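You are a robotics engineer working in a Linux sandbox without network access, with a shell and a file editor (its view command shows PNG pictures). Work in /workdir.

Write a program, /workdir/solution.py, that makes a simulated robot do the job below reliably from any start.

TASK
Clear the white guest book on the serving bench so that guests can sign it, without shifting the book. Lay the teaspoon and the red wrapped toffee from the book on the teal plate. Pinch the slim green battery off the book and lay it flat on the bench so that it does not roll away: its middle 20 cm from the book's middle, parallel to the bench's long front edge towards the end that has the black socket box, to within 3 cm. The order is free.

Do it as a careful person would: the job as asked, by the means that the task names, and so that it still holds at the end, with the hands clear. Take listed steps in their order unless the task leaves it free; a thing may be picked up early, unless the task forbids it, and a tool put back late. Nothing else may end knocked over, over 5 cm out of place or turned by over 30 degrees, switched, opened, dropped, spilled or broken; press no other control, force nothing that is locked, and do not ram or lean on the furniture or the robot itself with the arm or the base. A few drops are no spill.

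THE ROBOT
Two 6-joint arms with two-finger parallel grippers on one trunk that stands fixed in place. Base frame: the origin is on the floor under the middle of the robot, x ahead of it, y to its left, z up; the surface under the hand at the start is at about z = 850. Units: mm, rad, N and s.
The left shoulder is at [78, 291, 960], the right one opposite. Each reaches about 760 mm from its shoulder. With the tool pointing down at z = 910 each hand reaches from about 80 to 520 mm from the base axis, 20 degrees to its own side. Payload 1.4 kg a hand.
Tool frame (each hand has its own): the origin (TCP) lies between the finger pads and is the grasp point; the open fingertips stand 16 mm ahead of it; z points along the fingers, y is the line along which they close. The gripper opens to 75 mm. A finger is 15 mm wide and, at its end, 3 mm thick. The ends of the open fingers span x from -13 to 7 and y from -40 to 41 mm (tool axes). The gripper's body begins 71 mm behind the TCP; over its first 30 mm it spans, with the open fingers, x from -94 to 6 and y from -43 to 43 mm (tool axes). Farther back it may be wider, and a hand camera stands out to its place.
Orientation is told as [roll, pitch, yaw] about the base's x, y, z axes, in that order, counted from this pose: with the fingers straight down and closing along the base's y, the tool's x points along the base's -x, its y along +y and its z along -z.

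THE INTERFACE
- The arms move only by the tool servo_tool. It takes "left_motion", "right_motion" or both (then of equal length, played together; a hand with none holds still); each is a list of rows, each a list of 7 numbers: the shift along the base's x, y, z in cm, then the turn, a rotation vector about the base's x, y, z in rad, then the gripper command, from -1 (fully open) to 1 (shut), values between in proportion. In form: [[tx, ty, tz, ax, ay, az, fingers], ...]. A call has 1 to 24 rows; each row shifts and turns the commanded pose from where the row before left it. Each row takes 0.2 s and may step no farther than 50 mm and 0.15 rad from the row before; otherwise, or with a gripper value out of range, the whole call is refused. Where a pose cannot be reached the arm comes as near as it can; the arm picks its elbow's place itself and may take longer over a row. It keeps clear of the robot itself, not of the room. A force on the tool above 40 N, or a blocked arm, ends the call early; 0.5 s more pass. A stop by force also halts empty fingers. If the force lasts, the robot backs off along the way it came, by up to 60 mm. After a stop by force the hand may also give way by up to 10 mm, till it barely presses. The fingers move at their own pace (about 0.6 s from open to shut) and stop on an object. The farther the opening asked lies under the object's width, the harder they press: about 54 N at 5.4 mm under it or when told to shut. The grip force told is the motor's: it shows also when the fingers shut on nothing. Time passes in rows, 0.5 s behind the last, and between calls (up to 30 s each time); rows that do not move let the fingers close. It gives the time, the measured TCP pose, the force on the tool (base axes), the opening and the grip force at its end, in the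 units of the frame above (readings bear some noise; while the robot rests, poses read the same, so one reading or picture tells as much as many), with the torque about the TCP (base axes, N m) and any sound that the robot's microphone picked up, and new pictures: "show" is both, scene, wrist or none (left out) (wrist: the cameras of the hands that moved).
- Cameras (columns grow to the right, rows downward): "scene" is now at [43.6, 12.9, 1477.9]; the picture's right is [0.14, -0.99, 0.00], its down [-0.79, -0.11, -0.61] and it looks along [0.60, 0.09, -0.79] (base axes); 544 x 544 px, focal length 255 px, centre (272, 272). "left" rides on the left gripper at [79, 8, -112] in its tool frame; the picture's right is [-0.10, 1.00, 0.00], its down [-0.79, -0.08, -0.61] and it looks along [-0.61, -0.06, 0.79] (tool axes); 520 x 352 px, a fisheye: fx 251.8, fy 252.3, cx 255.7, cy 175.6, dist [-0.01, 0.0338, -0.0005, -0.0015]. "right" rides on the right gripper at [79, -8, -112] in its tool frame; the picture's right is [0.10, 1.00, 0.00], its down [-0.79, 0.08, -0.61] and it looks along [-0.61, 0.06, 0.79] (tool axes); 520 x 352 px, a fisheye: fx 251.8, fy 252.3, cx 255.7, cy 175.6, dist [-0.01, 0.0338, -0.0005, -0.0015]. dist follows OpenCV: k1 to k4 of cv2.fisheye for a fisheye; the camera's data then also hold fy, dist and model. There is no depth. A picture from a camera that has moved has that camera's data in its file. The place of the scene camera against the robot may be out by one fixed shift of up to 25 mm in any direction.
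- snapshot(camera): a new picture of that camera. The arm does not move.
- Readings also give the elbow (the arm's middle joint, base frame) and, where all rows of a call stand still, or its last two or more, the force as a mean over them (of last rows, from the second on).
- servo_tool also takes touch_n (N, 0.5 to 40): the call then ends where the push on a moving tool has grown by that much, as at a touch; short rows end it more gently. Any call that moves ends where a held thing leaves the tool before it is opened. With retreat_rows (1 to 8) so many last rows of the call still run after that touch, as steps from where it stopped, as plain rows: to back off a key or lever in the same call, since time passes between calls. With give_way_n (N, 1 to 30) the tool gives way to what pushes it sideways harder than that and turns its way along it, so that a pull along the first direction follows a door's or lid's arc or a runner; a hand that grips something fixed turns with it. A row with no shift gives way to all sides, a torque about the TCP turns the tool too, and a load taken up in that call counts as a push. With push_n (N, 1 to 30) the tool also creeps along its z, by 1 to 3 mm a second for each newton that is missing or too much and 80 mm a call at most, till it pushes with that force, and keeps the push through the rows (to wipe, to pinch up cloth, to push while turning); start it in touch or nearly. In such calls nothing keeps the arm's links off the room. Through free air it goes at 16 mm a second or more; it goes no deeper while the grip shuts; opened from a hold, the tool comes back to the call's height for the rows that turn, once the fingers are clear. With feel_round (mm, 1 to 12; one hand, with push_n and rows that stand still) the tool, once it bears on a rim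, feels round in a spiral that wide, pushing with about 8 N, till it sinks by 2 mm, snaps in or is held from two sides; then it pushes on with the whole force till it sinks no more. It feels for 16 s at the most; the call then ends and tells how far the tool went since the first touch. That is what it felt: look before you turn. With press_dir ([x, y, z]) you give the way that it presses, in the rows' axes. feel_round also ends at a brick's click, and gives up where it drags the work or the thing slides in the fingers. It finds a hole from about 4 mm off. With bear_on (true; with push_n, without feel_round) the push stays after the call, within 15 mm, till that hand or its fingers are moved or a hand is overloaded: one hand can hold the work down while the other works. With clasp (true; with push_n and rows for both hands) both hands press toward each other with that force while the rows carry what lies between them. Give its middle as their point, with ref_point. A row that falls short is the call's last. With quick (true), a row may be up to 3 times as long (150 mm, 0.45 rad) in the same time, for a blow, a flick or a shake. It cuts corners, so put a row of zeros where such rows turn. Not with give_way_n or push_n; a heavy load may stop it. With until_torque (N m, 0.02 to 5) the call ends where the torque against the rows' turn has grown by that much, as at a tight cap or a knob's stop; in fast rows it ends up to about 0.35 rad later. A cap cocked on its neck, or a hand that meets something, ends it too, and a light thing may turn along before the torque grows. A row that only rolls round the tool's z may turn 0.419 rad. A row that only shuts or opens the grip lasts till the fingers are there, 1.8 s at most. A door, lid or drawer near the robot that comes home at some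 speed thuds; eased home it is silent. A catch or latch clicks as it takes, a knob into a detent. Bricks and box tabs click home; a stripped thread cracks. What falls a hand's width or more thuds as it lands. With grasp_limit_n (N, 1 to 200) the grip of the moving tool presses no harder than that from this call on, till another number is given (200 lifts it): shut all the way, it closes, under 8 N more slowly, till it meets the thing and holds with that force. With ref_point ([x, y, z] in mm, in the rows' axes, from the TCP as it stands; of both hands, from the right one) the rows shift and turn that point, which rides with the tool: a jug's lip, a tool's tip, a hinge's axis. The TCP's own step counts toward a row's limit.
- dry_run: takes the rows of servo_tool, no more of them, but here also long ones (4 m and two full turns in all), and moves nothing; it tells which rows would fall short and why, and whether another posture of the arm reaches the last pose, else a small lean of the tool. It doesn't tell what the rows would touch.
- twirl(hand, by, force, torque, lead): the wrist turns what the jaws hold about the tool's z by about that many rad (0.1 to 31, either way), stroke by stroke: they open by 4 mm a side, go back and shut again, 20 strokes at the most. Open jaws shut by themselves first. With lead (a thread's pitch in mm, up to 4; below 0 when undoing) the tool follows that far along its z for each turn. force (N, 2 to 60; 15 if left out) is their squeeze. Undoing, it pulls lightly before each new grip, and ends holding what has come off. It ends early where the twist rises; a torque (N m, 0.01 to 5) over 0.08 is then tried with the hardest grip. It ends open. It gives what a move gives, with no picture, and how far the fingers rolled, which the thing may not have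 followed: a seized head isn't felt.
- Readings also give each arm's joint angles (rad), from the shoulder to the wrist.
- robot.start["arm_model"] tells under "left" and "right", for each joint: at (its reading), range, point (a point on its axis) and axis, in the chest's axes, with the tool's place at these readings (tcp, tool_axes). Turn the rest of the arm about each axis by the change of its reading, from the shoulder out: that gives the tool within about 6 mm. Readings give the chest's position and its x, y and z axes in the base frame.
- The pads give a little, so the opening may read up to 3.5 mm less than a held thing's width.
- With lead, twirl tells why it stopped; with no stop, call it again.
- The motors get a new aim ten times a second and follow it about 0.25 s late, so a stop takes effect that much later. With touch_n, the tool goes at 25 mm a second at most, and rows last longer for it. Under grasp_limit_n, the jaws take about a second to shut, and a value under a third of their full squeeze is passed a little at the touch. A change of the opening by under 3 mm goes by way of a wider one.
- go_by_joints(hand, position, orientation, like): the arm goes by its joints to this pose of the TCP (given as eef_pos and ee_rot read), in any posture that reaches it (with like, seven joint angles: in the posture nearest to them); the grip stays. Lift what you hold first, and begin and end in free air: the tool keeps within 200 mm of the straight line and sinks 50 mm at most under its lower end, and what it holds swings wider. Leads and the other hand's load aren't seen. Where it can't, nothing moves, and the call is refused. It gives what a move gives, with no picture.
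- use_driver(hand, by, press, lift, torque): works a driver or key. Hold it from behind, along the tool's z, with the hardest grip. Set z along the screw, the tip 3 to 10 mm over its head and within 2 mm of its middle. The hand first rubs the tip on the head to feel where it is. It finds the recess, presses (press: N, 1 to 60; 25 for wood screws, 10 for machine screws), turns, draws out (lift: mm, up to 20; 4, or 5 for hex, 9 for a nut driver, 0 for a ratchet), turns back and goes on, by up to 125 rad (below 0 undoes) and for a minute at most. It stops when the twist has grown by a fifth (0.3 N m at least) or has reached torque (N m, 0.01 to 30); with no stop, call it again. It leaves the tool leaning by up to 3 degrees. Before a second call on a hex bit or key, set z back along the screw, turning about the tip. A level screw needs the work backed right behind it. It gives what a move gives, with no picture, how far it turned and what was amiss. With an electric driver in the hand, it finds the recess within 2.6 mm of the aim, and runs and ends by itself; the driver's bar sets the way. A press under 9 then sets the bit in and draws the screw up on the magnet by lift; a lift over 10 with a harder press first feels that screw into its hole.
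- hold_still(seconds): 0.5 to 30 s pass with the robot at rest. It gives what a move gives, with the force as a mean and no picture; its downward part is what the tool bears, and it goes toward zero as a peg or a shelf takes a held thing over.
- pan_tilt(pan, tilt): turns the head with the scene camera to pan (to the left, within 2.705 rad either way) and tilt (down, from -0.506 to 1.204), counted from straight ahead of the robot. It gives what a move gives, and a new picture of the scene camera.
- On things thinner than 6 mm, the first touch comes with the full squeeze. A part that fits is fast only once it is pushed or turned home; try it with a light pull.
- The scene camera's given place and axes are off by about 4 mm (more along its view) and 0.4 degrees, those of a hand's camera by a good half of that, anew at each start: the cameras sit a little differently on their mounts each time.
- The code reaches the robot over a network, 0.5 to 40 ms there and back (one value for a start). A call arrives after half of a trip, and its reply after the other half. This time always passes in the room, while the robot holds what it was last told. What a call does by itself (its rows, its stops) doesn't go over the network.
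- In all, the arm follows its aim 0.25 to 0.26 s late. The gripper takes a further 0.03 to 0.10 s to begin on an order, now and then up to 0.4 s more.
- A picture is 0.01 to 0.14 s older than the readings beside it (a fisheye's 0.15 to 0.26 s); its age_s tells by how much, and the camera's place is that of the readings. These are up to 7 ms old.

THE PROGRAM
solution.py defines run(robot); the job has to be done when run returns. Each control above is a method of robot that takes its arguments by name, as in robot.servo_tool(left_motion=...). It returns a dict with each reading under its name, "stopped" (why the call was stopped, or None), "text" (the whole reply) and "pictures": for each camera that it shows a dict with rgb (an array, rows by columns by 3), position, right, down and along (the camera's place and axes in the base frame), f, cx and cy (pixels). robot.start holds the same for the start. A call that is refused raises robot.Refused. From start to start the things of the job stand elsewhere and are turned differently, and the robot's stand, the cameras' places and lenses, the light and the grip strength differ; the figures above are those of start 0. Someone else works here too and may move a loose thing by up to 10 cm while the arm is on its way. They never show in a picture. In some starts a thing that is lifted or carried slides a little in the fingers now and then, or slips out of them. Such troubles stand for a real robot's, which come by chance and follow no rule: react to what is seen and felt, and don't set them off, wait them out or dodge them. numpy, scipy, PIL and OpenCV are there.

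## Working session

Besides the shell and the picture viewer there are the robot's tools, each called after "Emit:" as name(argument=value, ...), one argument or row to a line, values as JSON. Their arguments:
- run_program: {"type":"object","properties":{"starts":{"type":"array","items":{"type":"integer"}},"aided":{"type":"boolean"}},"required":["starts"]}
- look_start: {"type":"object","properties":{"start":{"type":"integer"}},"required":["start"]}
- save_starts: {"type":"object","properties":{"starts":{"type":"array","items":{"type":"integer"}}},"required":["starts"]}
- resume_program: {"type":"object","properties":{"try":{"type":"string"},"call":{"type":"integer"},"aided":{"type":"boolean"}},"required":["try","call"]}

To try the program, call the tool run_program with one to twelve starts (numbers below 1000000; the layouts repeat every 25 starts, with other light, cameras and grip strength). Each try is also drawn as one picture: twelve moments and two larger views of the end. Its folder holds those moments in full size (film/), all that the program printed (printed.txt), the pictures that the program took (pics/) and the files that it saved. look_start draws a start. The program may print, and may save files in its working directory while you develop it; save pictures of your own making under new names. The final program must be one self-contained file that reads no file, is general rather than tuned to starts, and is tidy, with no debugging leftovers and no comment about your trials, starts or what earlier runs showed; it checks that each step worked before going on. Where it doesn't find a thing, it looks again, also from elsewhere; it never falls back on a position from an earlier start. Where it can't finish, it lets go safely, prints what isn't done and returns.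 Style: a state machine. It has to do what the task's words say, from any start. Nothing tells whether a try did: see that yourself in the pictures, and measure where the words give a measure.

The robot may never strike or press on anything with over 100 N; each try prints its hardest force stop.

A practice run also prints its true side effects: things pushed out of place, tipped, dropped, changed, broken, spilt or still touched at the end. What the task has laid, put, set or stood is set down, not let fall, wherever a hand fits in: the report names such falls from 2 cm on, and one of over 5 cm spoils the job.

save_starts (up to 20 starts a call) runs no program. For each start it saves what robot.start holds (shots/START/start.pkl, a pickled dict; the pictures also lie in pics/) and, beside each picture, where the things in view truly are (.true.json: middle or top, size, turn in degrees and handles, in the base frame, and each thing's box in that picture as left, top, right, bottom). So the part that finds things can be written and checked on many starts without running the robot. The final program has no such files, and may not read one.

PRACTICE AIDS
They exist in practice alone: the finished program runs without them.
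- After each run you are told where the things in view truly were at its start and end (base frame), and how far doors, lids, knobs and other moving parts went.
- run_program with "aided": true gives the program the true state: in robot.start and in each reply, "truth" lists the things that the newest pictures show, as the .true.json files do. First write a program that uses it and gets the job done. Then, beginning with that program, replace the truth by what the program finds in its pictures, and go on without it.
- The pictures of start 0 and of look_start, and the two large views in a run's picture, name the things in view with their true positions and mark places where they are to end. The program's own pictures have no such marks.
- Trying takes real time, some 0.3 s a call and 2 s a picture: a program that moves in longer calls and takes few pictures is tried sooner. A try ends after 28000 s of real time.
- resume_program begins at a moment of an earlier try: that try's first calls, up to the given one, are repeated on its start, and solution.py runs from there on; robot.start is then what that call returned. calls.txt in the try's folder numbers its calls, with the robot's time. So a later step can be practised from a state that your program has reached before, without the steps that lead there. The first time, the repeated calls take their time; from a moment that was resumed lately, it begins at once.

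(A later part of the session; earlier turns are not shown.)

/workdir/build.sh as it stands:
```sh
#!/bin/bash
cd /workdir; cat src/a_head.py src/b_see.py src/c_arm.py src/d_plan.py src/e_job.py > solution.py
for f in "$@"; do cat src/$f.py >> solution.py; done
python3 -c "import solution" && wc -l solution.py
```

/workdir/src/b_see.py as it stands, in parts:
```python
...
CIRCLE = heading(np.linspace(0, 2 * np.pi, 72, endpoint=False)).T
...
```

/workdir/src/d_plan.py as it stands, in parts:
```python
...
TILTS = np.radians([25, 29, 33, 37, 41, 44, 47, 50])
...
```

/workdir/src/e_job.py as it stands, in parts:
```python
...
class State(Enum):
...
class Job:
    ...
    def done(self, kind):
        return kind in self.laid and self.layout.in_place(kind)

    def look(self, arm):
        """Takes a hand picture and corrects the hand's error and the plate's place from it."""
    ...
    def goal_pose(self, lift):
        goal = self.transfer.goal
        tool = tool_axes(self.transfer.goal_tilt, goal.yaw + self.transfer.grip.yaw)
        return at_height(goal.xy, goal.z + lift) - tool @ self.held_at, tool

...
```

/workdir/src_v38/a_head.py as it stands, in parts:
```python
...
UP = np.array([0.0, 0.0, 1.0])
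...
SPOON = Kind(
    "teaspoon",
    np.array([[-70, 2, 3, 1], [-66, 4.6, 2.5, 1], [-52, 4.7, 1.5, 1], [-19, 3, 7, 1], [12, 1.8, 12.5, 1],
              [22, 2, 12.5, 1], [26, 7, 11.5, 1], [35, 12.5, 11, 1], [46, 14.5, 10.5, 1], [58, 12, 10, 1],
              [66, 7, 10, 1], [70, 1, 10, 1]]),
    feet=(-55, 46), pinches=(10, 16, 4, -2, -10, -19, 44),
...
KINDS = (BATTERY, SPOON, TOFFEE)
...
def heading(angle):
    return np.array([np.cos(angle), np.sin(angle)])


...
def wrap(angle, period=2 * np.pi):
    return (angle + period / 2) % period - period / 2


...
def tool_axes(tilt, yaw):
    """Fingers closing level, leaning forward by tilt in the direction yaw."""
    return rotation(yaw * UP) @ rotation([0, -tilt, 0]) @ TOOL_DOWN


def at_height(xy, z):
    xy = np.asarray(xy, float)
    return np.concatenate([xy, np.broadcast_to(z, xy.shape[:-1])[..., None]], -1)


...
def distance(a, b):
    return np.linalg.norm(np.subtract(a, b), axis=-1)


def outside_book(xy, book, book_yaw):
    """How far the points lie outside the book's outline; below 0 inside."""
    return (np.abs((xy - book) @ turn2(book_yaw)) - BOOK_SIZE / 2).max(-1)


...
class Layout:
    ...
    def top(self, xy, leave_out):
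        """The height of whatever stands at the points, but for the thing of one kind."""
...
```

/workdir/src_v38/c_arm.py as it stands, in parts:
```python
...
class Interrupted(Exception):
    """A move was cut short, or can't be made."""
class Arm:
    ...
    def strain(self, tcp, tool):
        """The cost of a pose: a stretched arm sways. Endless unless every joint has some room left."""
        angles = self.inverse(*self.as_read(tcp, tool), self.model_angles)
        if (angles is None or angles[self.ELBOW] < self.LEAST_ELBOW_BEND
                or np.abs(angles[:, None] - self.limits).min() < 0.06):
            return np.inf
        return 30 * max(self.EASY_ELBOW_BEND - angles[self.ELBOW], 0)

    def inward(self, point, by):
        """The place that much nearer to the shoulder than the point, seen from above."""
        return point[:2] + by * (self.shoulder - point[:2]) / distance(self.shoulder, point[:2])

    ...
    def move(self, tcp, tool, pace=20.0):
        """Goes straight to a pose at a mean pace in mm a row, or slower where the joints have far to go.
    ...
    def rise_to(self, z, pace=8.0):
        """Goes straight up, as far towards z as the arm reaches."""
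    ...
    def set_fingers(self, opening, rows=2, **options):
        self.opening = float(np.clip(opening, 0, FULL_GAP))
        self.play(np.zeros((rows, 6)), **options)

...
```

View /workdir/pics/s.png

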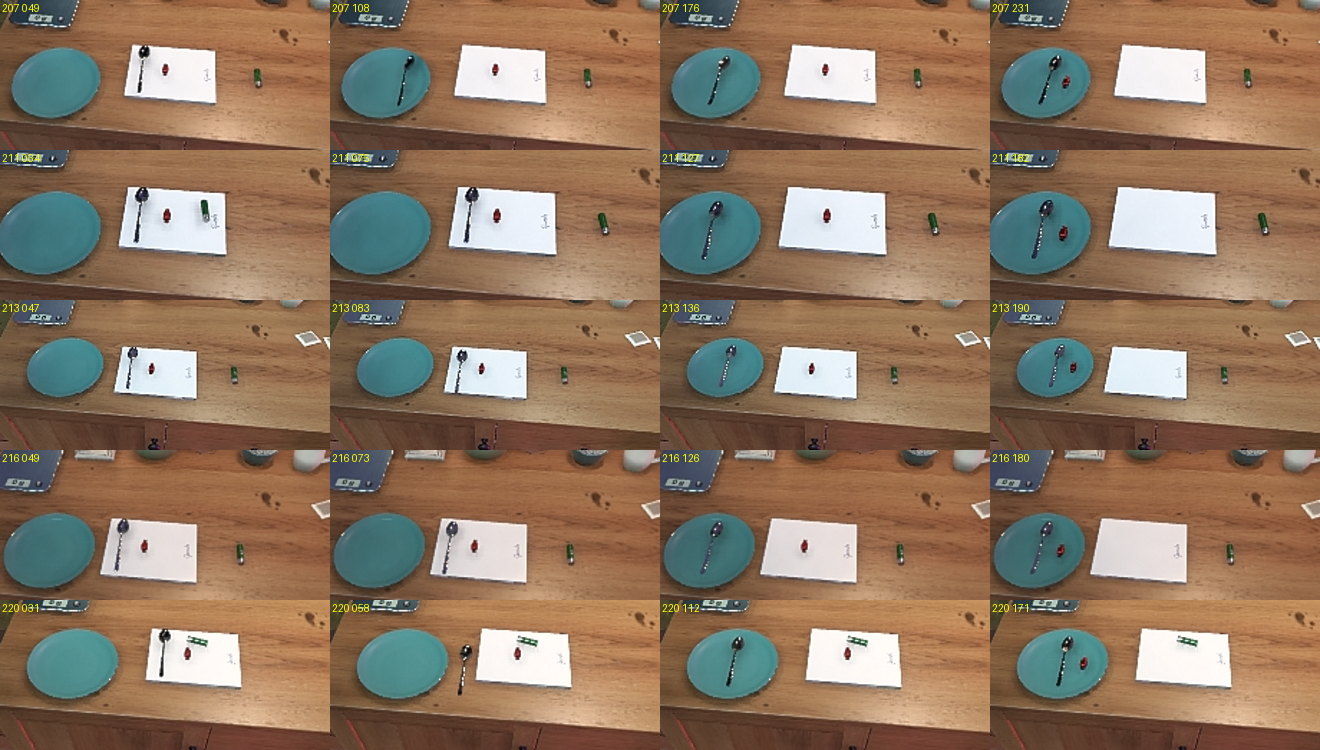

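```bash
cd /workdir && cat > src/x_drop3.py <<'EOF'


_carry=Job.carry; _DROPPED=[]; _choose=Job.choose
_WHAT=_WHAT if '_WHAT' in globals() else SPOON
_RANGE=_RANGE if '_RANGE' in globals() else (98,114)
def _only(self):
    for k in KINDS:
        if k is not _WHAT: self.attempts[k]=99
    self.done=lambda k: k is not _WHAT or Job.done(self,k)
    if _DROPPED and '_COLLECT' in globals():
        T=self.robot.truth; t=T[_N[_WHAT.name]]; L=self.layout; arm=self.arms[0]
        xy=np.array(t['centre'][:2])+L.book-T['guest book']['centre'][:2]; yaw=wrap(np.radians(t['yaw']),np.pi)
        for tilt in TILTS[1:]:
            tool=tool_axes(tilt,yaw); p=at_height(xy+15*heading(yaw),917)
            if arm.strain(p,tool)<3: break
        arm.move(at_height(arm.inward(p,60),952),tool,26); arm.opening=26; arm.move(p,tool,14); self.look(arm); self.look(arm)
        arm.move(p-14*UP,tool,7); self.look(arm)
        return State.END
    return _choose(self)
Job.choose=_only
def _drop_carry(self):
    arm,L=self.arm,self.layout
    if _DROPPED: return _carry(self)
    _DROPPED.append(1)
    rng=np.random.default_rng(int(abs(self.robot.start['left_eef_pos'][0]*1000+self.robot.start['pictures']['scene']['rgb'].sum()))+7)
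    goal,start=self.transfer.goal,arm.tcp+arm.tool@self.held_at
    line=np.linspace(start[:2],goal.xy,400); th=heading(goal.yaw)
    half=min(45,self.kind.stations[-1,0])
    r=distance(line[:,None]+np.linspace(-half,half,31)[:,None]*th,L.plate).min(1); want=rng.uniform(*_RANGE)
    spot=line[np.argmin(np.abs(r-want))]
    clear_z=L.top(line[:,None,None]+np.multiply.outer(np.linspace(0,self.kind.stations[-1,0]+15,8),CIRCLE[::4]),self.kind).max()+20
    arm.rise_to(arm.tcp[2]+clear_z-start[2],5)
    way=np.r_[(goal.xy-start[:2])/distance(goal.xy,start[:2]),0]; v=rng.uniform(4,12)
    tcp,tool=self.goal_pose(clear_z-goal.z); arm.move(tcp+np.r_[spot-goal.xy,0]-3.3*v*way,tool,13)
    rows=[[*(v*way/10),0,0,0,g] for g in (1,1,1,.5,.5)]
    arm.reply=self.robot.servo_tool(**{arm.side+'_motion':[[float(x) for x in r] for r in rows]}); arm.lead*=0
    arm.set_fingers(0,4)
    T=self.robot.truth; t=T[_N[self.kind.name]]; u=heading(np.radians(t['yaw'])); d=np.array(T['side plate']['centre'][:2])-t['centre'][:2]
    _print('DROP want',_f(want),'v',_f(v),'outside book',_f(outside_book(np.array(t['centre'][:2]),np.array(T['guest book']['centre'][:2]),0)),'axis r',_f(u[0]*d[1]-u[1]*d[0]),'tangent at',_f(d@u),'z',t['centre'][2],'yaw',t['yaw'],'tilt',t['tilt'])
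    raise Interrupted('test drop')
Job.carry=_drop_carry
EOF
echo '
_COLLECT=1' > src/x_collect.py; ./build.sh z_debug x_collect x_drop3; cat t_align.py | head -40
```

```text
1490 solution.py
import sys,pickle,glob,numpy as np,types
from multiprocessing import Pool
def load(path,**kw):
    m=types.ModuleType('m'); sys.modules['m']=m; exec(open('src/a_head.py').read()+open(path).read(),m.__dict__); m.__dict__.update(kw); return m
def views(S,run):
    d=pickle.load(open(run+'/log.pkl','rb'))
    T={t['name']:t for t in d['start']['truth']}; i=0
    for e in d['ev']:
        while i<e['n']: T.update({t['name']:t for t in d['log'][i][2].get('truth',[])}); i+=1
        rep=d['log'][e['n']-1][2]; side=list(rep['pictures'])[0]; pic=rep['pictures'][side]
        if side=='scene': continue
        tcp=np.array(rep[side+'_eef_pos']); tool=S.Rotation.from_euler('xyz',rep[side+'_ee_rot']).as_matrix()@S.TOOL_DOWN
        st=e['state']; R=S.rotation(st[3:6])
        v=S.HandView(pic,tcp,tool,rep[side+'_finger_gap'],tool.T@R.T@(e['origin']-tcp-st[:3]),tool.T@R.T@e['axes'])
        v.correct(st); yield e,v,dict(T),side,rep
def work(a):
    run,path,kw=a; S=load(path,**kw); out=[]; rng=np.random.default_rng(0)
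    for e,v,T,side,rep in list(views(S,run))[::2]:
        spread=np.array([4]*3+[.02]*3+[.01,.01,1e-4,6,6])
        g=e['state'].copy(); off=g[6:8]-T['guest book']['centre'][:2]; g[9:]=T['side plate']['centre'][:2]+off
        g[:6]+=rng.normal(size=6)*[2,2,2,.008,.008,.008]
        f=S.align(v,g,spread); s=f.state; v.correct(s); errs=[]
        t=T['wrapped toffee']
        if t['centre'][2]==867 and abs(t['tilt'])<20 and rep[side+'_finger_gap']>16:
            th,sc=S.fit_thing(v,S.Thing(S.TOFFEE,np.array(t['centre'][:2])+off,np.radians(t['yaw']),861.))
            if sc>.4: errs.append(th.xy-off-t['centre'][:2])
        out.append((run[5:],e['n'],side,s[:6]-e['state'][:6],f.on_book,f.on_plate,s[9:]-off-T['side plate']['centre'][:2],errs))
    return out
if __name__=='__main__':
    runs=[r for p in sys.argv[1].split(',') for r in sorted(glob.glob(f'runs/{p}*'))]
    for path,kw in [('src/b_see.py',dict(KG=k)) for k in map(float,sys.argv[2].split(','))]:
        with Pool(2) as p: res=sum(p.map(work,[(r,path,kw) for r in runs]),[])
        pl=np.array([r[6] for r in res if r[5]>=22]); er=np.array([x for r in res for x in r[7]])
        print(path,kw,len(res),'book n',np.mean([r[4] for r in res]).round(1),'plate n',np.mean([r[5] for r in res]).round(1),'plate',pl.mean(0).round(1),pl.std(0).round(1),'toffee',len(er),er.mean(0).round(2),er.std(0).round(2))
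        for r in res:
            if np.abs(r[3][:3]).max()>5 or np.abs(r[6]).max()>5 or any(np.abs(x).max()>3 for x in r[7]): print('   ',r[:3],r[3][:3].round(1),np.degrees(r[3][3:]).round(1),r[4],r[5],r[6].round(1),[x.round(1) for x in r[7]])
```

Emit:
run_program(
  starts=[22,1,2,5,9,19,16,0,20,23,13,8],
  aided=true,
)

```text
start 22: the program ran to its end; ended at 75 s after 30 calls; force stops 0; side effects: teaspoon was let fall 4 cm into its place; picture: runs/040_start22/film.png
truly, at the start (base frame, mm): teaspoon middle [556.0, -3.0, 868.0], turned 0.0 degrees; side plate middle [524.0, 201.0, 860.0], turned 130.0 degrees; wrapped toffee middle [556.0, -58.0, 867.0], turned 0.0 degrees; aa battery middle [556.0, -133.0, 868.0], turned 0.0 degrees; serving bench left end top [560.0, -50.0, 850.0], turned 0.0 degrees; guest book middle [556.0, -73.0, 855.0], turned 0.0 degrees
truly, at the end (base frame, mm): teaspoon middle [541.0, 84.0, 857.0], turned -1.0 degrees; side plate middle [524.0, 201.0, 860.0], turned 130.0 degrees; wrapped toffee middle [556.0, -58.0, 867.0], turned 0.0 degrees; aa battery middle [556.0, -135.0, 868.0], turned 0.0 degrees; serving bench left end top [560.0, -50.0, 850.0], turned 0.0 degrees; guest book middle [556.0, -73.0, 855.0], turned 0.0 degrees; kitchen scale tare button middle [724.0, 240.0, 869.0], slid to -0.0 (shut 0.0, open 2.0); white lantern door middle [852.0, 120.0, 942.0], turned to 0.0 degrees (shut 0.0, open 120.0); kitchen scale middle [810.0, 295.0, 859.0], turned -90.0 degrees; battery candle middle [900.0, 120.0, 897.0], turned 0.0 degrees; white lantern middle [900.0, 120.0, 977.0], turned -90.0 degrees; washing-up bowl middle [925.0, -45.0, 880.0], turned 0.0 degrees; white lantern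 carry ring middle [900.0, 120.0, 1112.0], turned to 0.0 degrees (shut 0.0, open 95.0)
truly, parts that move: white lantern door turns from 0 (shut) to 120 (open) degrees: 0 at the start, 0 to 0 on the way, 0 at the end; white lantern carry ring turns from 0 (shut) to 95 (open) degrees: 0 at the start, 0 to 0 on the way, 0 at the end; kitchen scale tare button slides from 0 (shut) to 2 (open) mm: -0 at the start, -0 to -0 on the way, -0 at the end; top serving bench drawer slides from 0 (shut) to 638 (open) mm: 0 at the start, 0 to 0 on the way, 0 at the end
DROP want 111.6 v 8.8 outside book 54.5 axis r 116.7 tangent at -19.0 z 857.0 yaw -1.0 tilt 0
carry: test drop
Not done: battery, teaspoon, toffee

start 1: the program ran to its end; ended at 122 s after 55 calls; force stops 0; side effects: teaspoon doesn't lie flat; teaspoon was let fall 4 cm into its place; picture: runs/040_start1/film.png
truly, at the start (base frame, mm): teaspoon middle [557.0, 4.0, 868.0], turned 0.0 degrees; side plate middle [540.0, 178.0, 860.0], turned -102.0 degrees; wrapped toffee middle [557.0, -51.0, 867.0], turned 0.0 degrees; aa battery middle [557.0, -126.0, 868.0], turned 0.0 degrees; serving bench left end top [560.0, -50.0, 850.0], turned 0.0 degrees; guest book middle [557.0, -66.0, 855.0], turned 0.0 degrees
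truly, at the end (base frame, mm): teaspoon middle [547.0, 63.0, 857.0], turned 1.0 degrees; side plate middle [540.0, 178.0, 860.0], turned -102.0 degrees; wrapped toffee middle [557.0, -51.0, 867.0], turned 0.0 degrees; aa battery middle [557.0, -124.0, 868.0], turned 0.0 degrees; serving bench left end top [560.0, -50.0, 850.0], turned 0.0 degrees; guest book middle [557.0, -66.0, 855.0], turned 0.0 degrees; kitchen scale tare button middle [724.0, 240.0, 869.0], slid to -0.0 (shut 0.0, open 2.0); white lantern door middle [852.0, 120.0, 942.0], turned to 0.0 degrees (shut 0.0, open 120.0); kitchen scale middle [810.0, 295.0, 859.0], turned -90.0 degrees; battery candle middle [900.0, 120.0, 897.0], turned 0.0 degrees; white lantern middle [900.0, 120.0, 977.0], turned -90.0 degrees; washing-up bowl middle [925.0, -45.0, 880.0], turned 0.0 degrees; white lantern carry ring middle [900.0, 120.0, 1112.0], turned to 0.0 degrees (shut 0.0, open 95.0)
truly, parts that move: white lantern door turns from 0 (shut) to 120 (open) degrees: 0 at the start, 0 to 0 on the way, 0 at the end; white lantern carry ring turns from 0 (shut) to 95 (open) degrees: 0 at the start, 0 to 0 on the way, 0 at the end; kitchen scale tare button slides from 0 (shut) to 2 (open) mm: -0 at the start, -0 to -0 on the way, -0 at the end; top serving bench drawer slides from 0 (shut) to 638 (open) mm: 0 at the start, 0 to 0 on the way, 0 at the end
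DROP want 105.5 v 7.0 outside book 26.5 axis r 115.1 tangent at -5.0 z 857.0 yaw 1.0 tilt 18
carry: test drop
Not done: battery, teaspoon, toffee

start 2: the program ran to its end; ended at 82 s after 35 calls; force stops 0; side effects: teaspoon was let fall 4 cm into its place; picture: runs/040_start2/film.png
truly, at the start (base frame, mm): teaspoon middle [532.0, 49.0, 868.0], turned 0.0 degrees; side plate middle [471.0, 235.0, 860.0], turned 165.0 degrees; wrapped toffee middle [532.0, -6.0, 867.0], turned 0.0 degrees; aa battery middle [532.0, -81.0, 868.0], turned 0.0 degrees; serving bench left end top [510.0, 0.0, 850.0], turned 0.0 degrees; kitchen scale tare button middle [674.0, 290.0, 869.0], slid to -0.0 (shut 0.0, open 2.0); guest book middle [532.0, -21.0, 855.0], turned 0.0 degrees; tea bag middle [675.0, -440.0, 853.0]; top serving bench drawer middle [657.0, -300.0, 660.0], slid to 0.0 (shut 0.0, open 638.0); tea bag middle [665.0, -515.0, 853.0]; kitchen scale middle [760.0, 345.0, 859.0], turned -90.0 degrees; white lantern door middle [802.0, 170.0, 942.0], turned to 0.0 degrees (shut 0.0, open 120.0); mug middle [730.0, -590.0, 897.0], turned -110.0 degrees; left serving bench door middle [391.0, 193.0, 450.0], turned to 0.0 degrees (shut 0.0, open 108.0)
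truly, at the end (base frame, mm): teaspoon middle [506.0, 129.0, 857.0], turned -1.0 degrees; side plate middle [471.0, 235.0, 860.0], turned 165.0 degrees; wrapped toffee middle [532.0, -6.0, 867.0], turned 0.0 degrees; aa battery middle [532.0, -83.0, 868.0], turned 0.0 degrees; serving bench left end top [510.0, 0.0, 850.0], turned 0.0 degrees; guest book middle [532.0, -21.0, 855.0], turned 0.0 degrees; kitchen scale tare button middle [674.0, 290.0, 869.0], slid to -0.0 (shut 0.0, open 2.0); white lantern door middle [802.0, 170.0, 942.0], turned to 0.0 degrees (shut 0.0, open 120.0); kitchen scale middle [760.0, 345.0, 859.0], turned -90.0 degrees; battery candle middle [850.0, 170.0, 897.0], turned 0.0 degrees; white lantern middle [850.0, 170.0, 977.0], turned -90.0 degrees; washing-up bowl middle [875.0, 5.0, 880.0], turned 0.0 degrees; white lantern carry ring middle [850.0, 170.0, 1112.0], turned to 0.0 degrees (shut 0.0, open 95.0); tea bag middle [665.0, -515.0, 853.0]; tea bag middle [675.0, -440.0, 853.0]
truly, parts that move: kitchen scale tare button slides from 0 (shut) to 2 (open) mm: -0 at the start, -0 to -0 on the way, -0 at the end; top serving bench drawer slides from 0 (shut) to 638 (open) mm: 0 at the start, 0 to 0 on the way, 0 at the end; white lantern door turns from 0 (shut) to 120 (open) degrees: 0 at the start, 0 to 0 on the way, 0 at the end; left serving bench door turns from 0 (shut) to 108 (open) degrees: 0 at the start, 0 to 0 on the way, 0 at the end; white lantern carry ring turns from 0 (shut) to 95 (open) degrees: 0 at the start, 0 to 0 on the way, 0 at the end
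DROP want 106.0 v 9.2 outside book 47.5 axis r 105.4 tangent at -36.8 z 857.0 yaw -1.0 tilt 0
carry: test drop
Not done: battery, teaspoon, toffee

start 5: the program ran to its end; ended at 86 s after 35 calls; force stops 0; side effects: none; picture: runs/040_start5/film.png
truly, at the start (base frame, mm): teaspoon middle [589.0, 25.0, 868.0], turned 0.0 degrees; side plate middle [540.0, 186.0, 860.0], turned 94.0 degrees; wrapped toffee middle [589.0, -30.0, 867.0], turned 0.0 degrees; aa battery middle [589.0, -105.0, 868.0], turned 0.0 degrees; serving bench left end top [560.0, -50.0, 850.0], turned 0.0 degrees; guest book middle [589.0, -45.0, 855.0], turned 0.0 degrees; kitchen scale tare button middle [724.0, 240.0, 869.0], slid to -0.0 (shut 0.0, open 2.0); tea bag middle [725.0, -490.0, 853.0]; top serving bench drawer middle [707.0, -350.0, 660.0], slid to 0.0 (shut 0.0, open 638.0); tea bag middle [715.0, -565.0, 853.0]; kitchen scale middle [810.0, 295.0, 859.0], turned -90.0 degrees
truly, at the end (base frame, mm): teaspoon middle [572.0, 76.0, 857.0], turned -1.0 degrees; side plate middle [540.0, 186.0, 860.0], turned 94.0 degrees; wrapped toffee middle [589.0, -30.0, 867.0], turned 0.0 degrees; aa battery middle [589.0, -107.0, 868.0], turned 0.0 degrees; serving bench left end top [560.0, -50.0, 850.0], turned 0.0 degrees; guest book middle [589.0, -45.0, 855.0], turned 0.0 degrees; kitchen scale tare button middle [724.0, 240.0, 869.0], slid to -0.0 (shut 0.0, open 2.0); white lantern door middle [852.0, 120.0, 942.0], turned to 0.0 degrees (shut 0.0, open 120.0); kitchen scale middle [810.0, 295.0, 859.0], turned -90.0 degrees; battery candle middle [900.0, 120.0, 897.0], turned 0.0 degrees; white lantern middle [900.0, 120.0, 977.0],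 turned -90.0 degrees; washing-up bowl middle [925.0, -45.0, 880.0], turned 0.0 degrees; white lantern carry ring middle [900.0, 120.0, 1112.0], turned to 0.0 degrees (shut 0.0, open 95.0); wine glass middle [940.0, -190.0, 952.0], turned 0.0 degrees
truly, parts that move: kitchen scale tare button slides from 0 (shut) to 2 (open) mm: -0 at the start, -0 to -0 on the way, -0 at the end; top serving bench drawer slides from 0 (shut) to 638 (open) mm: 0 at the start, 0 to 0 on the way, 0 at the end; white lantern door turns from 0 (shut) to 120 (open) degrees: 0 at the start, 0 to 0 on the way, 0 at the end; white lantern carry ring turns from 0 (shut) to 95 (open) degrees: 0 at the start, 0 to 0 on the way, 0 at the end
DROP want 106.0 v 5.9 outside book 18.5 axis r 109.4 tangent at -33.9 z 857.0 yaw -1.0 tilt 0
carry: test drop
Not done: battery, teaspoon, toffee

start 9: the program ran to its end; ended at 84 s after 36 calls; force stops 0; side effects: teaspoon was let fall 4 cm into its place; picture: runs/040_start9/film.png
truly, at the start (base frame, mm): teaspoon middle [556.0, 15.0, 868.0], turned 0.0 degrees; side plate middle [520.0, 189.0, 860.0], turned -17.0 degrees; wrapped toffee middle [556.0, -40.0, 867.0], turned 0.0 degrees; aa battery middle [556.0, -115.0, 868.0], turned 0.0 degrees; serving bench left end top [560.0, -50.0, 850.0], turned 0.0 degrees; guest book middle [556.0, -55.0, 855.0], turned 0.0 degrees
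truly, at the end (base frame, mm): teaspoon middle [535.0, 78.0, 857.0], turned -7.0 degrees; side plate middle [520.0, 189.0, 860.0], turned -17.0 degrees; wrapped toffee middle [556.0, -40.0, 867.0], turned 0.0 degrees; aa battery middle [556.0, -113.0, 868.0], turned 0.0 degrees; serving bench left end top [560.0, -50.0, 850.0], turned 0.0 degrees; guest book middle [556.0, -55.0, 855.0], turned 0.0 degrees; kitchen scale tare button middle [724.0, 240.0, 869.0], slid to -0.0 (shut 0.0, open 2.0); white lantern door middle [852.0, 120.0, 942.0], turned to 0.0 degrees (shut 0.0, open 120.0); kitchen scale middle [810.0, 295.0, 859.0], turned -90.0 degrees; battery candle middle [900.0, 120.0, 897.0], turned 0.0 degrees; white lantern middle [900.0, 120.0, 977.0], turned -90.0 degrees; washing-up bowl middle [925.0, -45.0, 880.0], turned 0.0 degrees; white lantern carry ring middle [900.0, 120.0, 1112.0], turned to 0.0 degrees (shut 0.0, open 95.0)
truly, parts that move: white lantern door turns from 0 (shut) to 120 (open) degrees: 0 at the start, 0 to 0 on the way, 0 at the end; white lantern carry ring turns from 0 (shut) to 95 (open) degrees: 0 at the start, 0 to 0 on the way, 0 at the end; kitchen scale tare button slides from 0 (shut) to 2 (open) mm: -0 at the start, -0 to -0 on the way, -0 at the end; top serving bench drawer slides from 0 (shut) to 638 (open) mm: 0 at the start, 0 to 0 on the way, 0 at the end
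DROP want 98.2 v 6.2 outside book 30.5 axis r 108.3 tangent at -28.4 z 857.0 yaw -7.0 tilt 0
carry: test drop
Not done: battery, teaspoon, toffee

start 19: the program ran to its end; ended at 78 s after 32 calls; force stops 0; side effects: teaspoon doesn't lie flat; teaspoon was let fall 4 cm into its place; picture: runs/040_start19/film.png
truly, at the start (base frame, mm): teaspoon middle [512.0, 95.0, 868.0], turned 0.0 degrees; side plate middle [520.0, 240.0, 860.0], turned 0.0 degrees; wrapped toffee middle [512.0, 40.0, 867.0], turned 0.0 degrees; aa battery middle [512.0, -35.0, 868.0], turned 0.0 degrees; serving bench left end top [510.0, 0.0, 850.0], turned 0.0 degrees; tea bag middle [675.0, -440.0, 853.0]; guest book middle [512.0, 25.0, 855.0], turned 0.0 degrees; tea bag middle [665.0, -515.0, 853.0]; top serving bench drawer middle [657.0, -300.0, 660.0], slid to 0.0 (shut 0.0, open 638.0); kitchen scale tare button middle [674.0, 290.0, 869.0], slid to -0.0 (shut 0.0, open 2.0); mug middle [730.0, -590.0, 897.0], turned -110.0 degrees
truly, at the end (base frame, mm): teaspoon middle [513.0, 139.0, 857.0], turned 4.0 degrees; side plate middle [507.0, 299.0, 860.0], turned -1.0 degrees; wrapped toffee middle [512.0, 40.0, 867.0], turned 0.0 degrees; aa battery middle [512.0, -37.0, 868.0], turned 0.0 degrees; serving bench left end top [510.0, 0.0, 850.0], turned 0.0 degrees; guest book middle [512.0, 25.0, 855.0], turned 0.0 degrees; kitchen scale tare button middle [674.0, 290.0, 869.0], slid to -0.0 (shut 0.0, open 2.0); white lantern door middle [802.0, 170.0, 942.0], turned to 0.0 degrees (shut 0.0, open 120.0); kitchen scale middle [760.0, 345.0, 859.0], turned -90.0 degrees; battery candle middle [850.0, 170.0, 897.0], turned 0.0 degrees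; white lantern middle [850.0, 170.0, 977.0], turned -90.0 degrees; washing-up bowl middle [875.0, 5.0, 880.0], turned 0.0 degrees; white lantern carry ring middle [850.0, 170.0, 1112.0], turned to 0.0 degrees (shut 0.0, open 95.0); tea bag middle [665.0, -515.0, 853.0]; tea bag middle [675.0, -440.0, 853.0]
truly, parts that move: top serving bench drawer slides from 0 (shut) to 638 (open) mm: 0 at the start, 0 to 0 on the way, 0 at the end; kitchen scale tare button slides from 0 (shut) to 2 (open) mm: -0 at the start, -0 to -0 on the way, -0 at the end; white lantern door turns from 0 (shut) to 120 (open) degrees: 0 at the start, 0 to 0 on the way, 0 at the end; white lantern carry ring turns from 0 (shut) to 95 (open) degrees: 0 at the start, 0 to 0 on the way, 0 at the end
DROP want 103.8 v 6.4 outside book 11.5 axis r 160.0 tangent at 5.2 z 857.0 yaw 4.0 tilt 13
carry: test drop
Not done: battery, teaspoon, toffee

start 16: the program ran to its end; ended at 102 s after 48 calls; force stops 0; side effects: teaspoon doesn't lie flat; teaspoon was let fall 2 cm into its place; picture: runs/040_start16/film.png
truly, at the start (base frame, mm): teaspoon middle [459.0, 104.0, 868.0], turned 0.0 degrees; side plate middle [432.0, 258.0, 860.0], turned 177.0 degrees; wrapped toffee middle [459.0, 49.0, 867.0], turned 0.0 degrees; aa battery middle [459.0, -26.0, 868.0], turned 0.0 degrees; serving bench left end top [460.0, 50.0, 850.0], turned 0.0 degrees; tea bag middle [625.0, -390.0, 853.0]; tea bag middle [615.0, -465.0, 853.0]; top serving bench drawer middle [607.0, -250.0, 660.0], slid to 0.0 (shut 0.0, open 638.0); guest book middle [459.0, 34.0, 855.0], turned 0.0 degrees; mug middle [680.0, -540.0, 897.0], turned -110.0 degrees; milk jug middle [780.0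, -380.0, 900.0], turned -100.0 degrees; sugar bowl middle [800.0, -230.0, 878.0], turned 0.0 degrees; mug middle [660.0, -670.0, 897.0], turned -60.0 degrees; kitchen scale tare button middle [624.0, 340.0, 869.0], slid to -0.0 (shut 0.0, open 2.0)
truly, at the end (base frame, mm): teaspoon middle [450.0, 154.0, 857.0], turned 2.0 degrees; side plate middle [432.0, 258.0, 860.0], turned 177.0 degrees; wrapped toffee middle [459.0, 49.0, 867.0], turned 0.0 degrees; aa battery middle [459.0, -24.0, 868.0], turned 0.0 degrees; serving bench left end top [460.0, 50.0, 850.0], turned 0.0 degrees; guest book middle [459.0, 34.0, 855.0], turned 0.0 degrees; kitchen scale tare button middle [624.0, 340.0, 869.0], slid to -0.0 (shut 0.0, open 2.0); white lantern door middle [752.0, 220.0, 942.0], turned to 0.0 degrees (shut 0.0, open 120.0); battery candle middle [800.0, 220.0, 897.0], turned 0.0 degrees; kitchen scale middle [710.0, 395.0, 859.0], turned -90.0 degrees; white lantern middle [800.0, 220.0, 977.0], turned -90.0 degrees; tea bag middle [615.0, -465.0, 853.0]; washing-up bowl middle [825.0, 55.0, 880.0], turned 0.0 degrees; tea bag middle [625.0, -390.0, 853.0]; white lantern carry ring middle [800.0, 220.0, 1112.0], turned to 0.0 degrees (shut 0.0, open 95.0); mug middle [680.0, -540.0, 897.0], turned -110.0 degrees
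truly, parts that move: top serving bench drawer slides from 0 (shut) to 638 (open) mm: 0 at the start, 0 to 0 on the way, 0 at the end; kitchen scale tare button slides from 0 (shut) to 2 (open) mm: -0 at the start, -0 to -0 on the way, -0 at the end; white lantern door turns from 0 (shut) to 120 (open) degrees: 0 at the start, 0 to 0 on the way, 0 at the end; white lantern carry ring turns from 0 (shut) to 95 (open) degrees: 0 at the start, 0 to 0 on the way, 0 at the end
DROP want 105.8 v 5.1 outside book 17.5 axis r 104.6 tangent at -14.4 z 857.0 yaw 2.0 tilt 13
carry: test drop
Not done: battery, teaspoon, toffee

start 0: the program ran to its end; ended at 77 s after 34 calls; force stops 0; side effects: teaspoon doesn't lie flat; teaspoon was let fall 3 cm into its place; picture: runs/040_start0/film.png
truly, at the start (base frame, mm): teaspoon middle [518.0, 143.0, 868.0], turned 0.0 degrees; side plate middle [518.0, 309.0, 860.0], turned 172.0 degrees; wrapped toffee middle [518.0, 88.0, 867.0], turned 0.0 degrees; aa battery middle [518.0, 13.0, 868.0], turned 0.0 degrees; serving bench left end top [510.0, 50.0, 850.0], turned 0.0 degrees; tea bag middle [675.0, -390.0, 853.0]; guest book middle [518.0, 73.0, 855.0], turned 0.0 degrees; tea bag middle [665.0, -465.0, 853.0]; top serving bench drawer middle [657.0, -250.0, 660.0], slid to 0.0 (shut 0.0, open 638.0); mug middle [730.0, -540.0, 897.0], turned -110.0 degrees; milk jug middle [830.0, -380.0, 900.0], turned -100.0 degrees
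truly, at the end (base frame, mm): teaspoon middle [517.0, 193.0, 857.0], turned 0.0 degrees; side plate middle [518.0, 309.0, 860.0], turned 172.0 degrees; wrapped toffee middle [518.0, 88.0, 867.0], turned 0.0 degrees; aa battery middle [518.0, 11.0, 868.0], turned 0.0 degrees; serving bench left end top [510.0, 50.0, 850.0], turned 0.0 degrees; guest book middle [518.0, 73.0, 855.0], turned 0.0 degrees; kitchen scale tare button middle [674.0, 340.0, 869.0], slid to -0.0 (shut 0.0, open 2.0); white lantern door middle [802.0, 220.0, 942.0], turned to 0.0 degrees (shut 0.0, open 120.0); kitchen scale middle [760.0, 395.0, 859.0], turned -90.0 degrees; battery candle middle [850.0, 220.0, 897.0], turned 0.0 degrees; white lantern middle [850.0, 220.0, 977.0], turned -90.0 degrees; washing-up bowl middle [875.0, 55.0, 880.0], turned 0.0 degrees; white lantern carry ring middle [850.0, 220.0, 1112.0], turned to 0.0 degrees (shut 0.0, open 95.0); tea bag middle [665.0, -465.0, 853.0]; tea bag middle [675.0, -390.0, 853.0]
truly, parts that move: top serving bench drawer slides from 0 (shut) to 638 (open) mm: 0 at the start, 0 to 0 on the way, 0 at the end; kitchen scale tare button slides from 0 (shut) to 2 (open) mm: -0 at the start, -0 to -0 on the way, -0 at the end; white lantern door turns from 0 (shut) to 120 (open) degrees: 0 at the start, 0 to 0 on the way, 0 at the end; white lantern carry ring turns from 0 (shut) to 95 (open) degrees: 0 at the start, 0 to 0 on the way, 0 at the end
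DROP want 112.9 v 6.9 outside book 17.5 axis r 116.0 tangent at 1.0 z 857.0 yaw 0.0 tilt 18
carry: test drop
Not done: battery, teaspoon, toffee

start 20: the program ran to its end; ended at 108 s after 52 calls; force stops 0; side effects: teaspoon doesn't lie flat; teaspoon was let fall 4 cm into its place; picture: runs/040_start20/film.png
truly, at the start (base frame, mm): teaspoon middle [586.0, 12.0, 868.0], turned 0.0 degrees; side plate middle [537.0, 209.0, 860.0], turned 137.0 degrees; wrapped toffee middle [586.0, -43.0, 867.0], turned 0.0 degrees; aa battery middle [586.0, -118.0, 868.0], turned 0.0 degrees; serving bench left end top [560.0, -50.0, 850.0], turned 0.0 degrees; guest book middle [586.0, -58.0, 855.0], turned 0.0 degrees
truly, at the end (base frame, mm): teaspoon middle [555.0, 97.0, 857.0], turned 2.0 degrees; side plate middle [537.0, 209.0, 860.0], turned 137.0 degrees; wrapped toffee middle [586.0, -43.0, 867.0], turned 0.0 degrees; aa battery middle [586.0, -116.0, 868.0], turned 0.0 degrees; serving bench left end top [560.0, -50.0, 850.0], turned 0.0 degrees; guest book middle [586.0, -58.0, 855.0], turned 0.0 degrees; kitchen scale tare button middle [724.0, 240.0, 869.0], slid to -0.0 (shut 0.0, open 2.0); white lantern door middle [852.0, 120.0, 942.0], turned to 0.0 degrees (shut 0.0, open 120.0); kitchen scale middle [810.0, 295.0, 859.0], turned -90.0 degrees; battery candle middle [900.0, 120.0, 897.0], turned 0.0 degrees; white lantern middle [900.0, 120.0, 977.0], turned -90.0 degrees; washing-up bowl middle [925.0, -45.0, 880.0], turned 0.0 degrees; white lantern carry ring middle [900.0, 120.0, 1112.0], turned to 0.0 degrees (shut 0.0, open 95.0)
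truly, parts that move: white lantern door turns from 0 (shut) to 120 (open) degrees: 0 at the start, 0 to 0 on the way, 0 at the end; kitchen scale tare button slides from 0 (shut) to 2 (open) mm: -0 at the start, -0 to -0 on the way, -0 at the end; top serving bench drawer slides from 0 (shut) to 638 (open) mm: 0 at the start, 0 to 0 on the way, 0 at the end; white lantern carry ring turns from 0 (shut) to 95 (open) degrees: 0 at the start, 0 to 0 on the way, 0 at the end
DROP want 109.4 v 8.4 outside book 52.5 axis r 112.6 tangent at -14.1 z 857.0 yaw 2.0 tilt 18
carry: test drop
Not done: battery, teaspoon, toffee

start 23: the program ran to its end; ended at 73 s after 31 calls; force stops 0; side effects: teaspoon was let fall 4 cm into its place; picture: runs/040_start23/film.png
truly, at the start (base frame, mm): teaspoon middle [455.0, -9.0, 868.0], turned 0.0 degrees; side plate middle [402.0, 209.0, 860.0], turned -178.0 degrees; wrapped toffee middle [455.0, -64.0, 867.0], turned 0.0 degrees; aa battery middle [455.0, -139.0, 868.0], turned 0.0 degrees; serving bench left end top [460.0, -50.0, 850.0], turned 0.0 degrees; guest book middle [455.0, -79.0, 855.0], turned 0.0 degrees; kitchen scale tare button middle [624.0, 240.0, 869.0], slid to -0.0 (shut 0.0, open 2.0); kitchen scale middle [710.0, 295.0, 859.0], turned -90.0 degrees
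truly, at the end (base frame, mm): teaspoon middle [429.0, 100.0, 857.0], turned 0.0 degrees; side plate middle [402.0, 209.0, 860.0], turned -178.0 degrees; wrapped toffee middle [455.0, -64.0, 867.0], turned 0.0 degrees; aa battery middle [455.0, -141.0, 868.0], turned 0.0 degrees; serving bench left end top [460.0, -50.0, 850.0], turned 0.0 degrees; guest book middle [455.0, -79.0, 855.0], turned 0.0 degrees; kitchen scale tare button middle [624.0, 240.0, 869.0], slid to -0.0 (shut 0.0, open 2.0); white lantern door middle [752.0, 120.0, 942.0], turned to 0.0 degrees (shut 0.0, open 120.0); kitchen scale middle [710.0, 295.0, 859.0], turned -90.0 degrees; battery candle middle [800.0, 120.0, 897.0], turned 0.0 degrees; white lantern middle [800.0, 120.0, 977.0], turned -90.0 degrees; tea bag middle [625.0, -490.0, 853.0]; tea bag middle [615.0, -565.0, 853.0]; washing-up bowl middle [825.0, -45.0, 880.0], turned 0.0 degrees; white lantern carry ring middle [800.0, 120.0, 1112.0], turned to 0.0 degrees (shut 0.0, open 95.0); mug middle [680.0, -640.0, 897.0], turned -110.0 degrees
truly, parts that move: kitchen scale tare button slides from 0 (shut) to 2 (open) mm: -0 at the start, -0 to -0 on the way, -0 at the end; white lantern door turns from 0 (shut) to 120 (open) degrees: 0 at the start, 0 to 0 on the way, 0 at the end; white lantern carry ring turns from 0 (shut) to 95 (open) degrees: 0 at the start, 0 to 0 on the way, 0 at the end
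DROP want 104.4 v 5.9 outside book 76.5 axis r 109.0 tangent at -27.0 z 857.0 yaw 0.0 tilt 0
carry: test drop
Not done: battery, teaspoon, toffee

start 13: the program ran to its end; ended at 86 s after 40 calls; force stops 0; side effects: teaspoon doesn't lie flat; teaspoon was let fall 4 cm into its place; picture: runs/040_start13/film.png
truly, at the start (base frame, mm): teaspoon middle [558.0, 102.0, 868.0], turned 0.0 degrees; side plate middle [546.0, 273.0, 860.0], turned 87.0 degrees; wrapped toffee middle [558.0, 47.0, 867.0], turned 0.0 degrees; aa battery middle [558.0, -28.0, 868.0], turned 0.0 degrees; serving bench left end top [560.0, 50.0, 850.0], turned 0.0 degrees; guest book middle [558.0, 32.0, 855.0], turned 0.0 degrees
truly, at the end (base frame, mm): teaspoon middle [550.0, 157.0, 857.0], turned 6.0 degrees; side plate middle [546.0, 273.0, 860.0], turned 87.0 degrees; wrapped toffee middle [558.0, 47.0, 867.0], turned 0.0 degrees; aa battery middle [558.0, -30.0, 868.0], turned 0.0 degrees; serving bench left end top [560.0, 50.0, 850.0], turned 0.0 degrees; guest book middle [558.0, 32.0, 855.0], turned 0.0 degrees; kitchen scale tare button middle [724.0, 340.0, 869.0], slid to -0.0 (shut 0.0, open 2.0); white lantern door middle [852.0, 220.0, 942.0], turned to 0.0 degrees (shut 0.0, open 120.0); battery candle middle [900.0, 220.0, 897.0], turned 0.0 degrees; kitchen scale middle [810.0, 395.0, 859.0], turned -90.0 degrees; white lantern middle [900.0, 220.0, 977.0], turned -90.0 degrees; washing-up bowl middle [925.0, 55.0, 880.0], turned 0.0 degrees; white lantern carry ring middle [900.0, 220.0, 1112.0], turned to 0.0 degrees (shut 0.0, open 95.0)
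truly, parts that move: white lantern door turns from 0 (shut) to 120 (open) degrees: 0 at the start, 0 to 0 on the way, 0 at the end; white lantern carry ring turns from 0 (shut) to 95 (open) degrees: 0 at the start, 0 to 0 on the way, 0 at the end; kitchen scale tare button slides from 0 (shut) to 2 (open) mm: -0 at the start, -0 to -0 on the way, -0 at the end; top serving bench drawer slides from 0 (shut) to 638 (open) mm: 0 at the start, 0 to 0 on the way, 0 at the end
DROP want 112.8 v 4.4 outside book 22.5 axis r 115.8 tangent at 8.1 z 857.0 yaw 6.0 tilt 18
carry: test drop
Not done: battery, teaspoon, toffee

start 8: the program ran to its end; ended at 141 s after 65 calls; force stops 0; side effects: teaspoon was let fall 4 cm into its place; picture: runs/040_start8/film.png
truly, at the start (base frame, mm): teaspoon middle [482.0, 21.0, 868.0], turned 0.0 degrees; side plate middle [469.0, 201.0, 860.0], turned -93.0 degrees; wrapped toffee middle [482.0, -34.0, 867.0], turned 0.0 degrees; aa battery middle [482.0, -109.0, 868.0], turned 0.0 degrees; serving bench left end top [460.0, -50.0, 850.0], turned 0.0 degrees; guest book middle [482.0, -49.0, 855.0], turned 0.0 degrees; kitchen scale tare button middle [624.0, 240.0, 869.0], slid to -0.0 (shut 0.0, open 2.0); kitchen scale middle [710.0, 295.0, 859.0], turned -90.0 degrees
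truly, at the end (base frame, mm): teaspoon middle [450.0, 70.0, 857.0], turned -3.0 degrees; side plate middle [469.0, 201.0, 860.0], turned -93.0 degrees; wrapped toffee middle [482.0, -34.0, 867.0], turned 0.0 degrees; aa battery middle [482.0, -107.0, 868.0], turned 0.0 degrees; serving bench left end top [460.0, -50.0, 850.0], turned 0.0 degrees; guest book middle [482.0, -49.0, 855.0], turned 0.0 degrees; kitchen scale tare button middle [624.0, 240.0, 869.0], slid to -0.0 (shut 0.0, open 2.0); white lantern door middle [752.0, 120.0, 942.0], turned to 0.0 degrees (shut 0.0, open 120.0); kitchen scale middle [710.0, 295.0, 859.0], turned -90.0 degrees; battery candle middle [800.0, 120.0, 897.0], turned 0.0 degrees; white lantern middle [800.0, 120.0, 977.0], turned -90.0 degrees; tea bag middle [625.0, -490.0, 853.0]; tea bag middle [615.0, -565.0, 853.0]; washing-up bowl middle [825.0, -45.0, 880.0], turned 0.0 degrees; white lantern carry ring middle [800.0, 120.0, 1112.0], turned to 0.0 degrees (shut 0.0, open 95.0); mug middle [680.0, -640.0, 897.0], turned -110.0 degrees
truly, parts that move: kitchen scale tare button slides from 0 (shut) to 2 (open) mm: -0 at the start, -0 to -0 on the way, -0 at the end; white lantern door turns from 0 (shut) to 120 (open) degrees: 0 at the start, 0 to 0 on the way, 0 at the end; white lantern carry ring turns from 0 (shut) to 95 (open) degrees: 0 at the start, 0 to 0 on the way, 0 at the end
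pinch: the fingers missed the teaspoon
DROP want 112.3 v 7.6 outside book 16.5 axis r 131.8 tangent at 12.1 z 857.0 yaw -3.0 tilt 0
carry: test drop
Not done: battery, teaspoon, toffee
```

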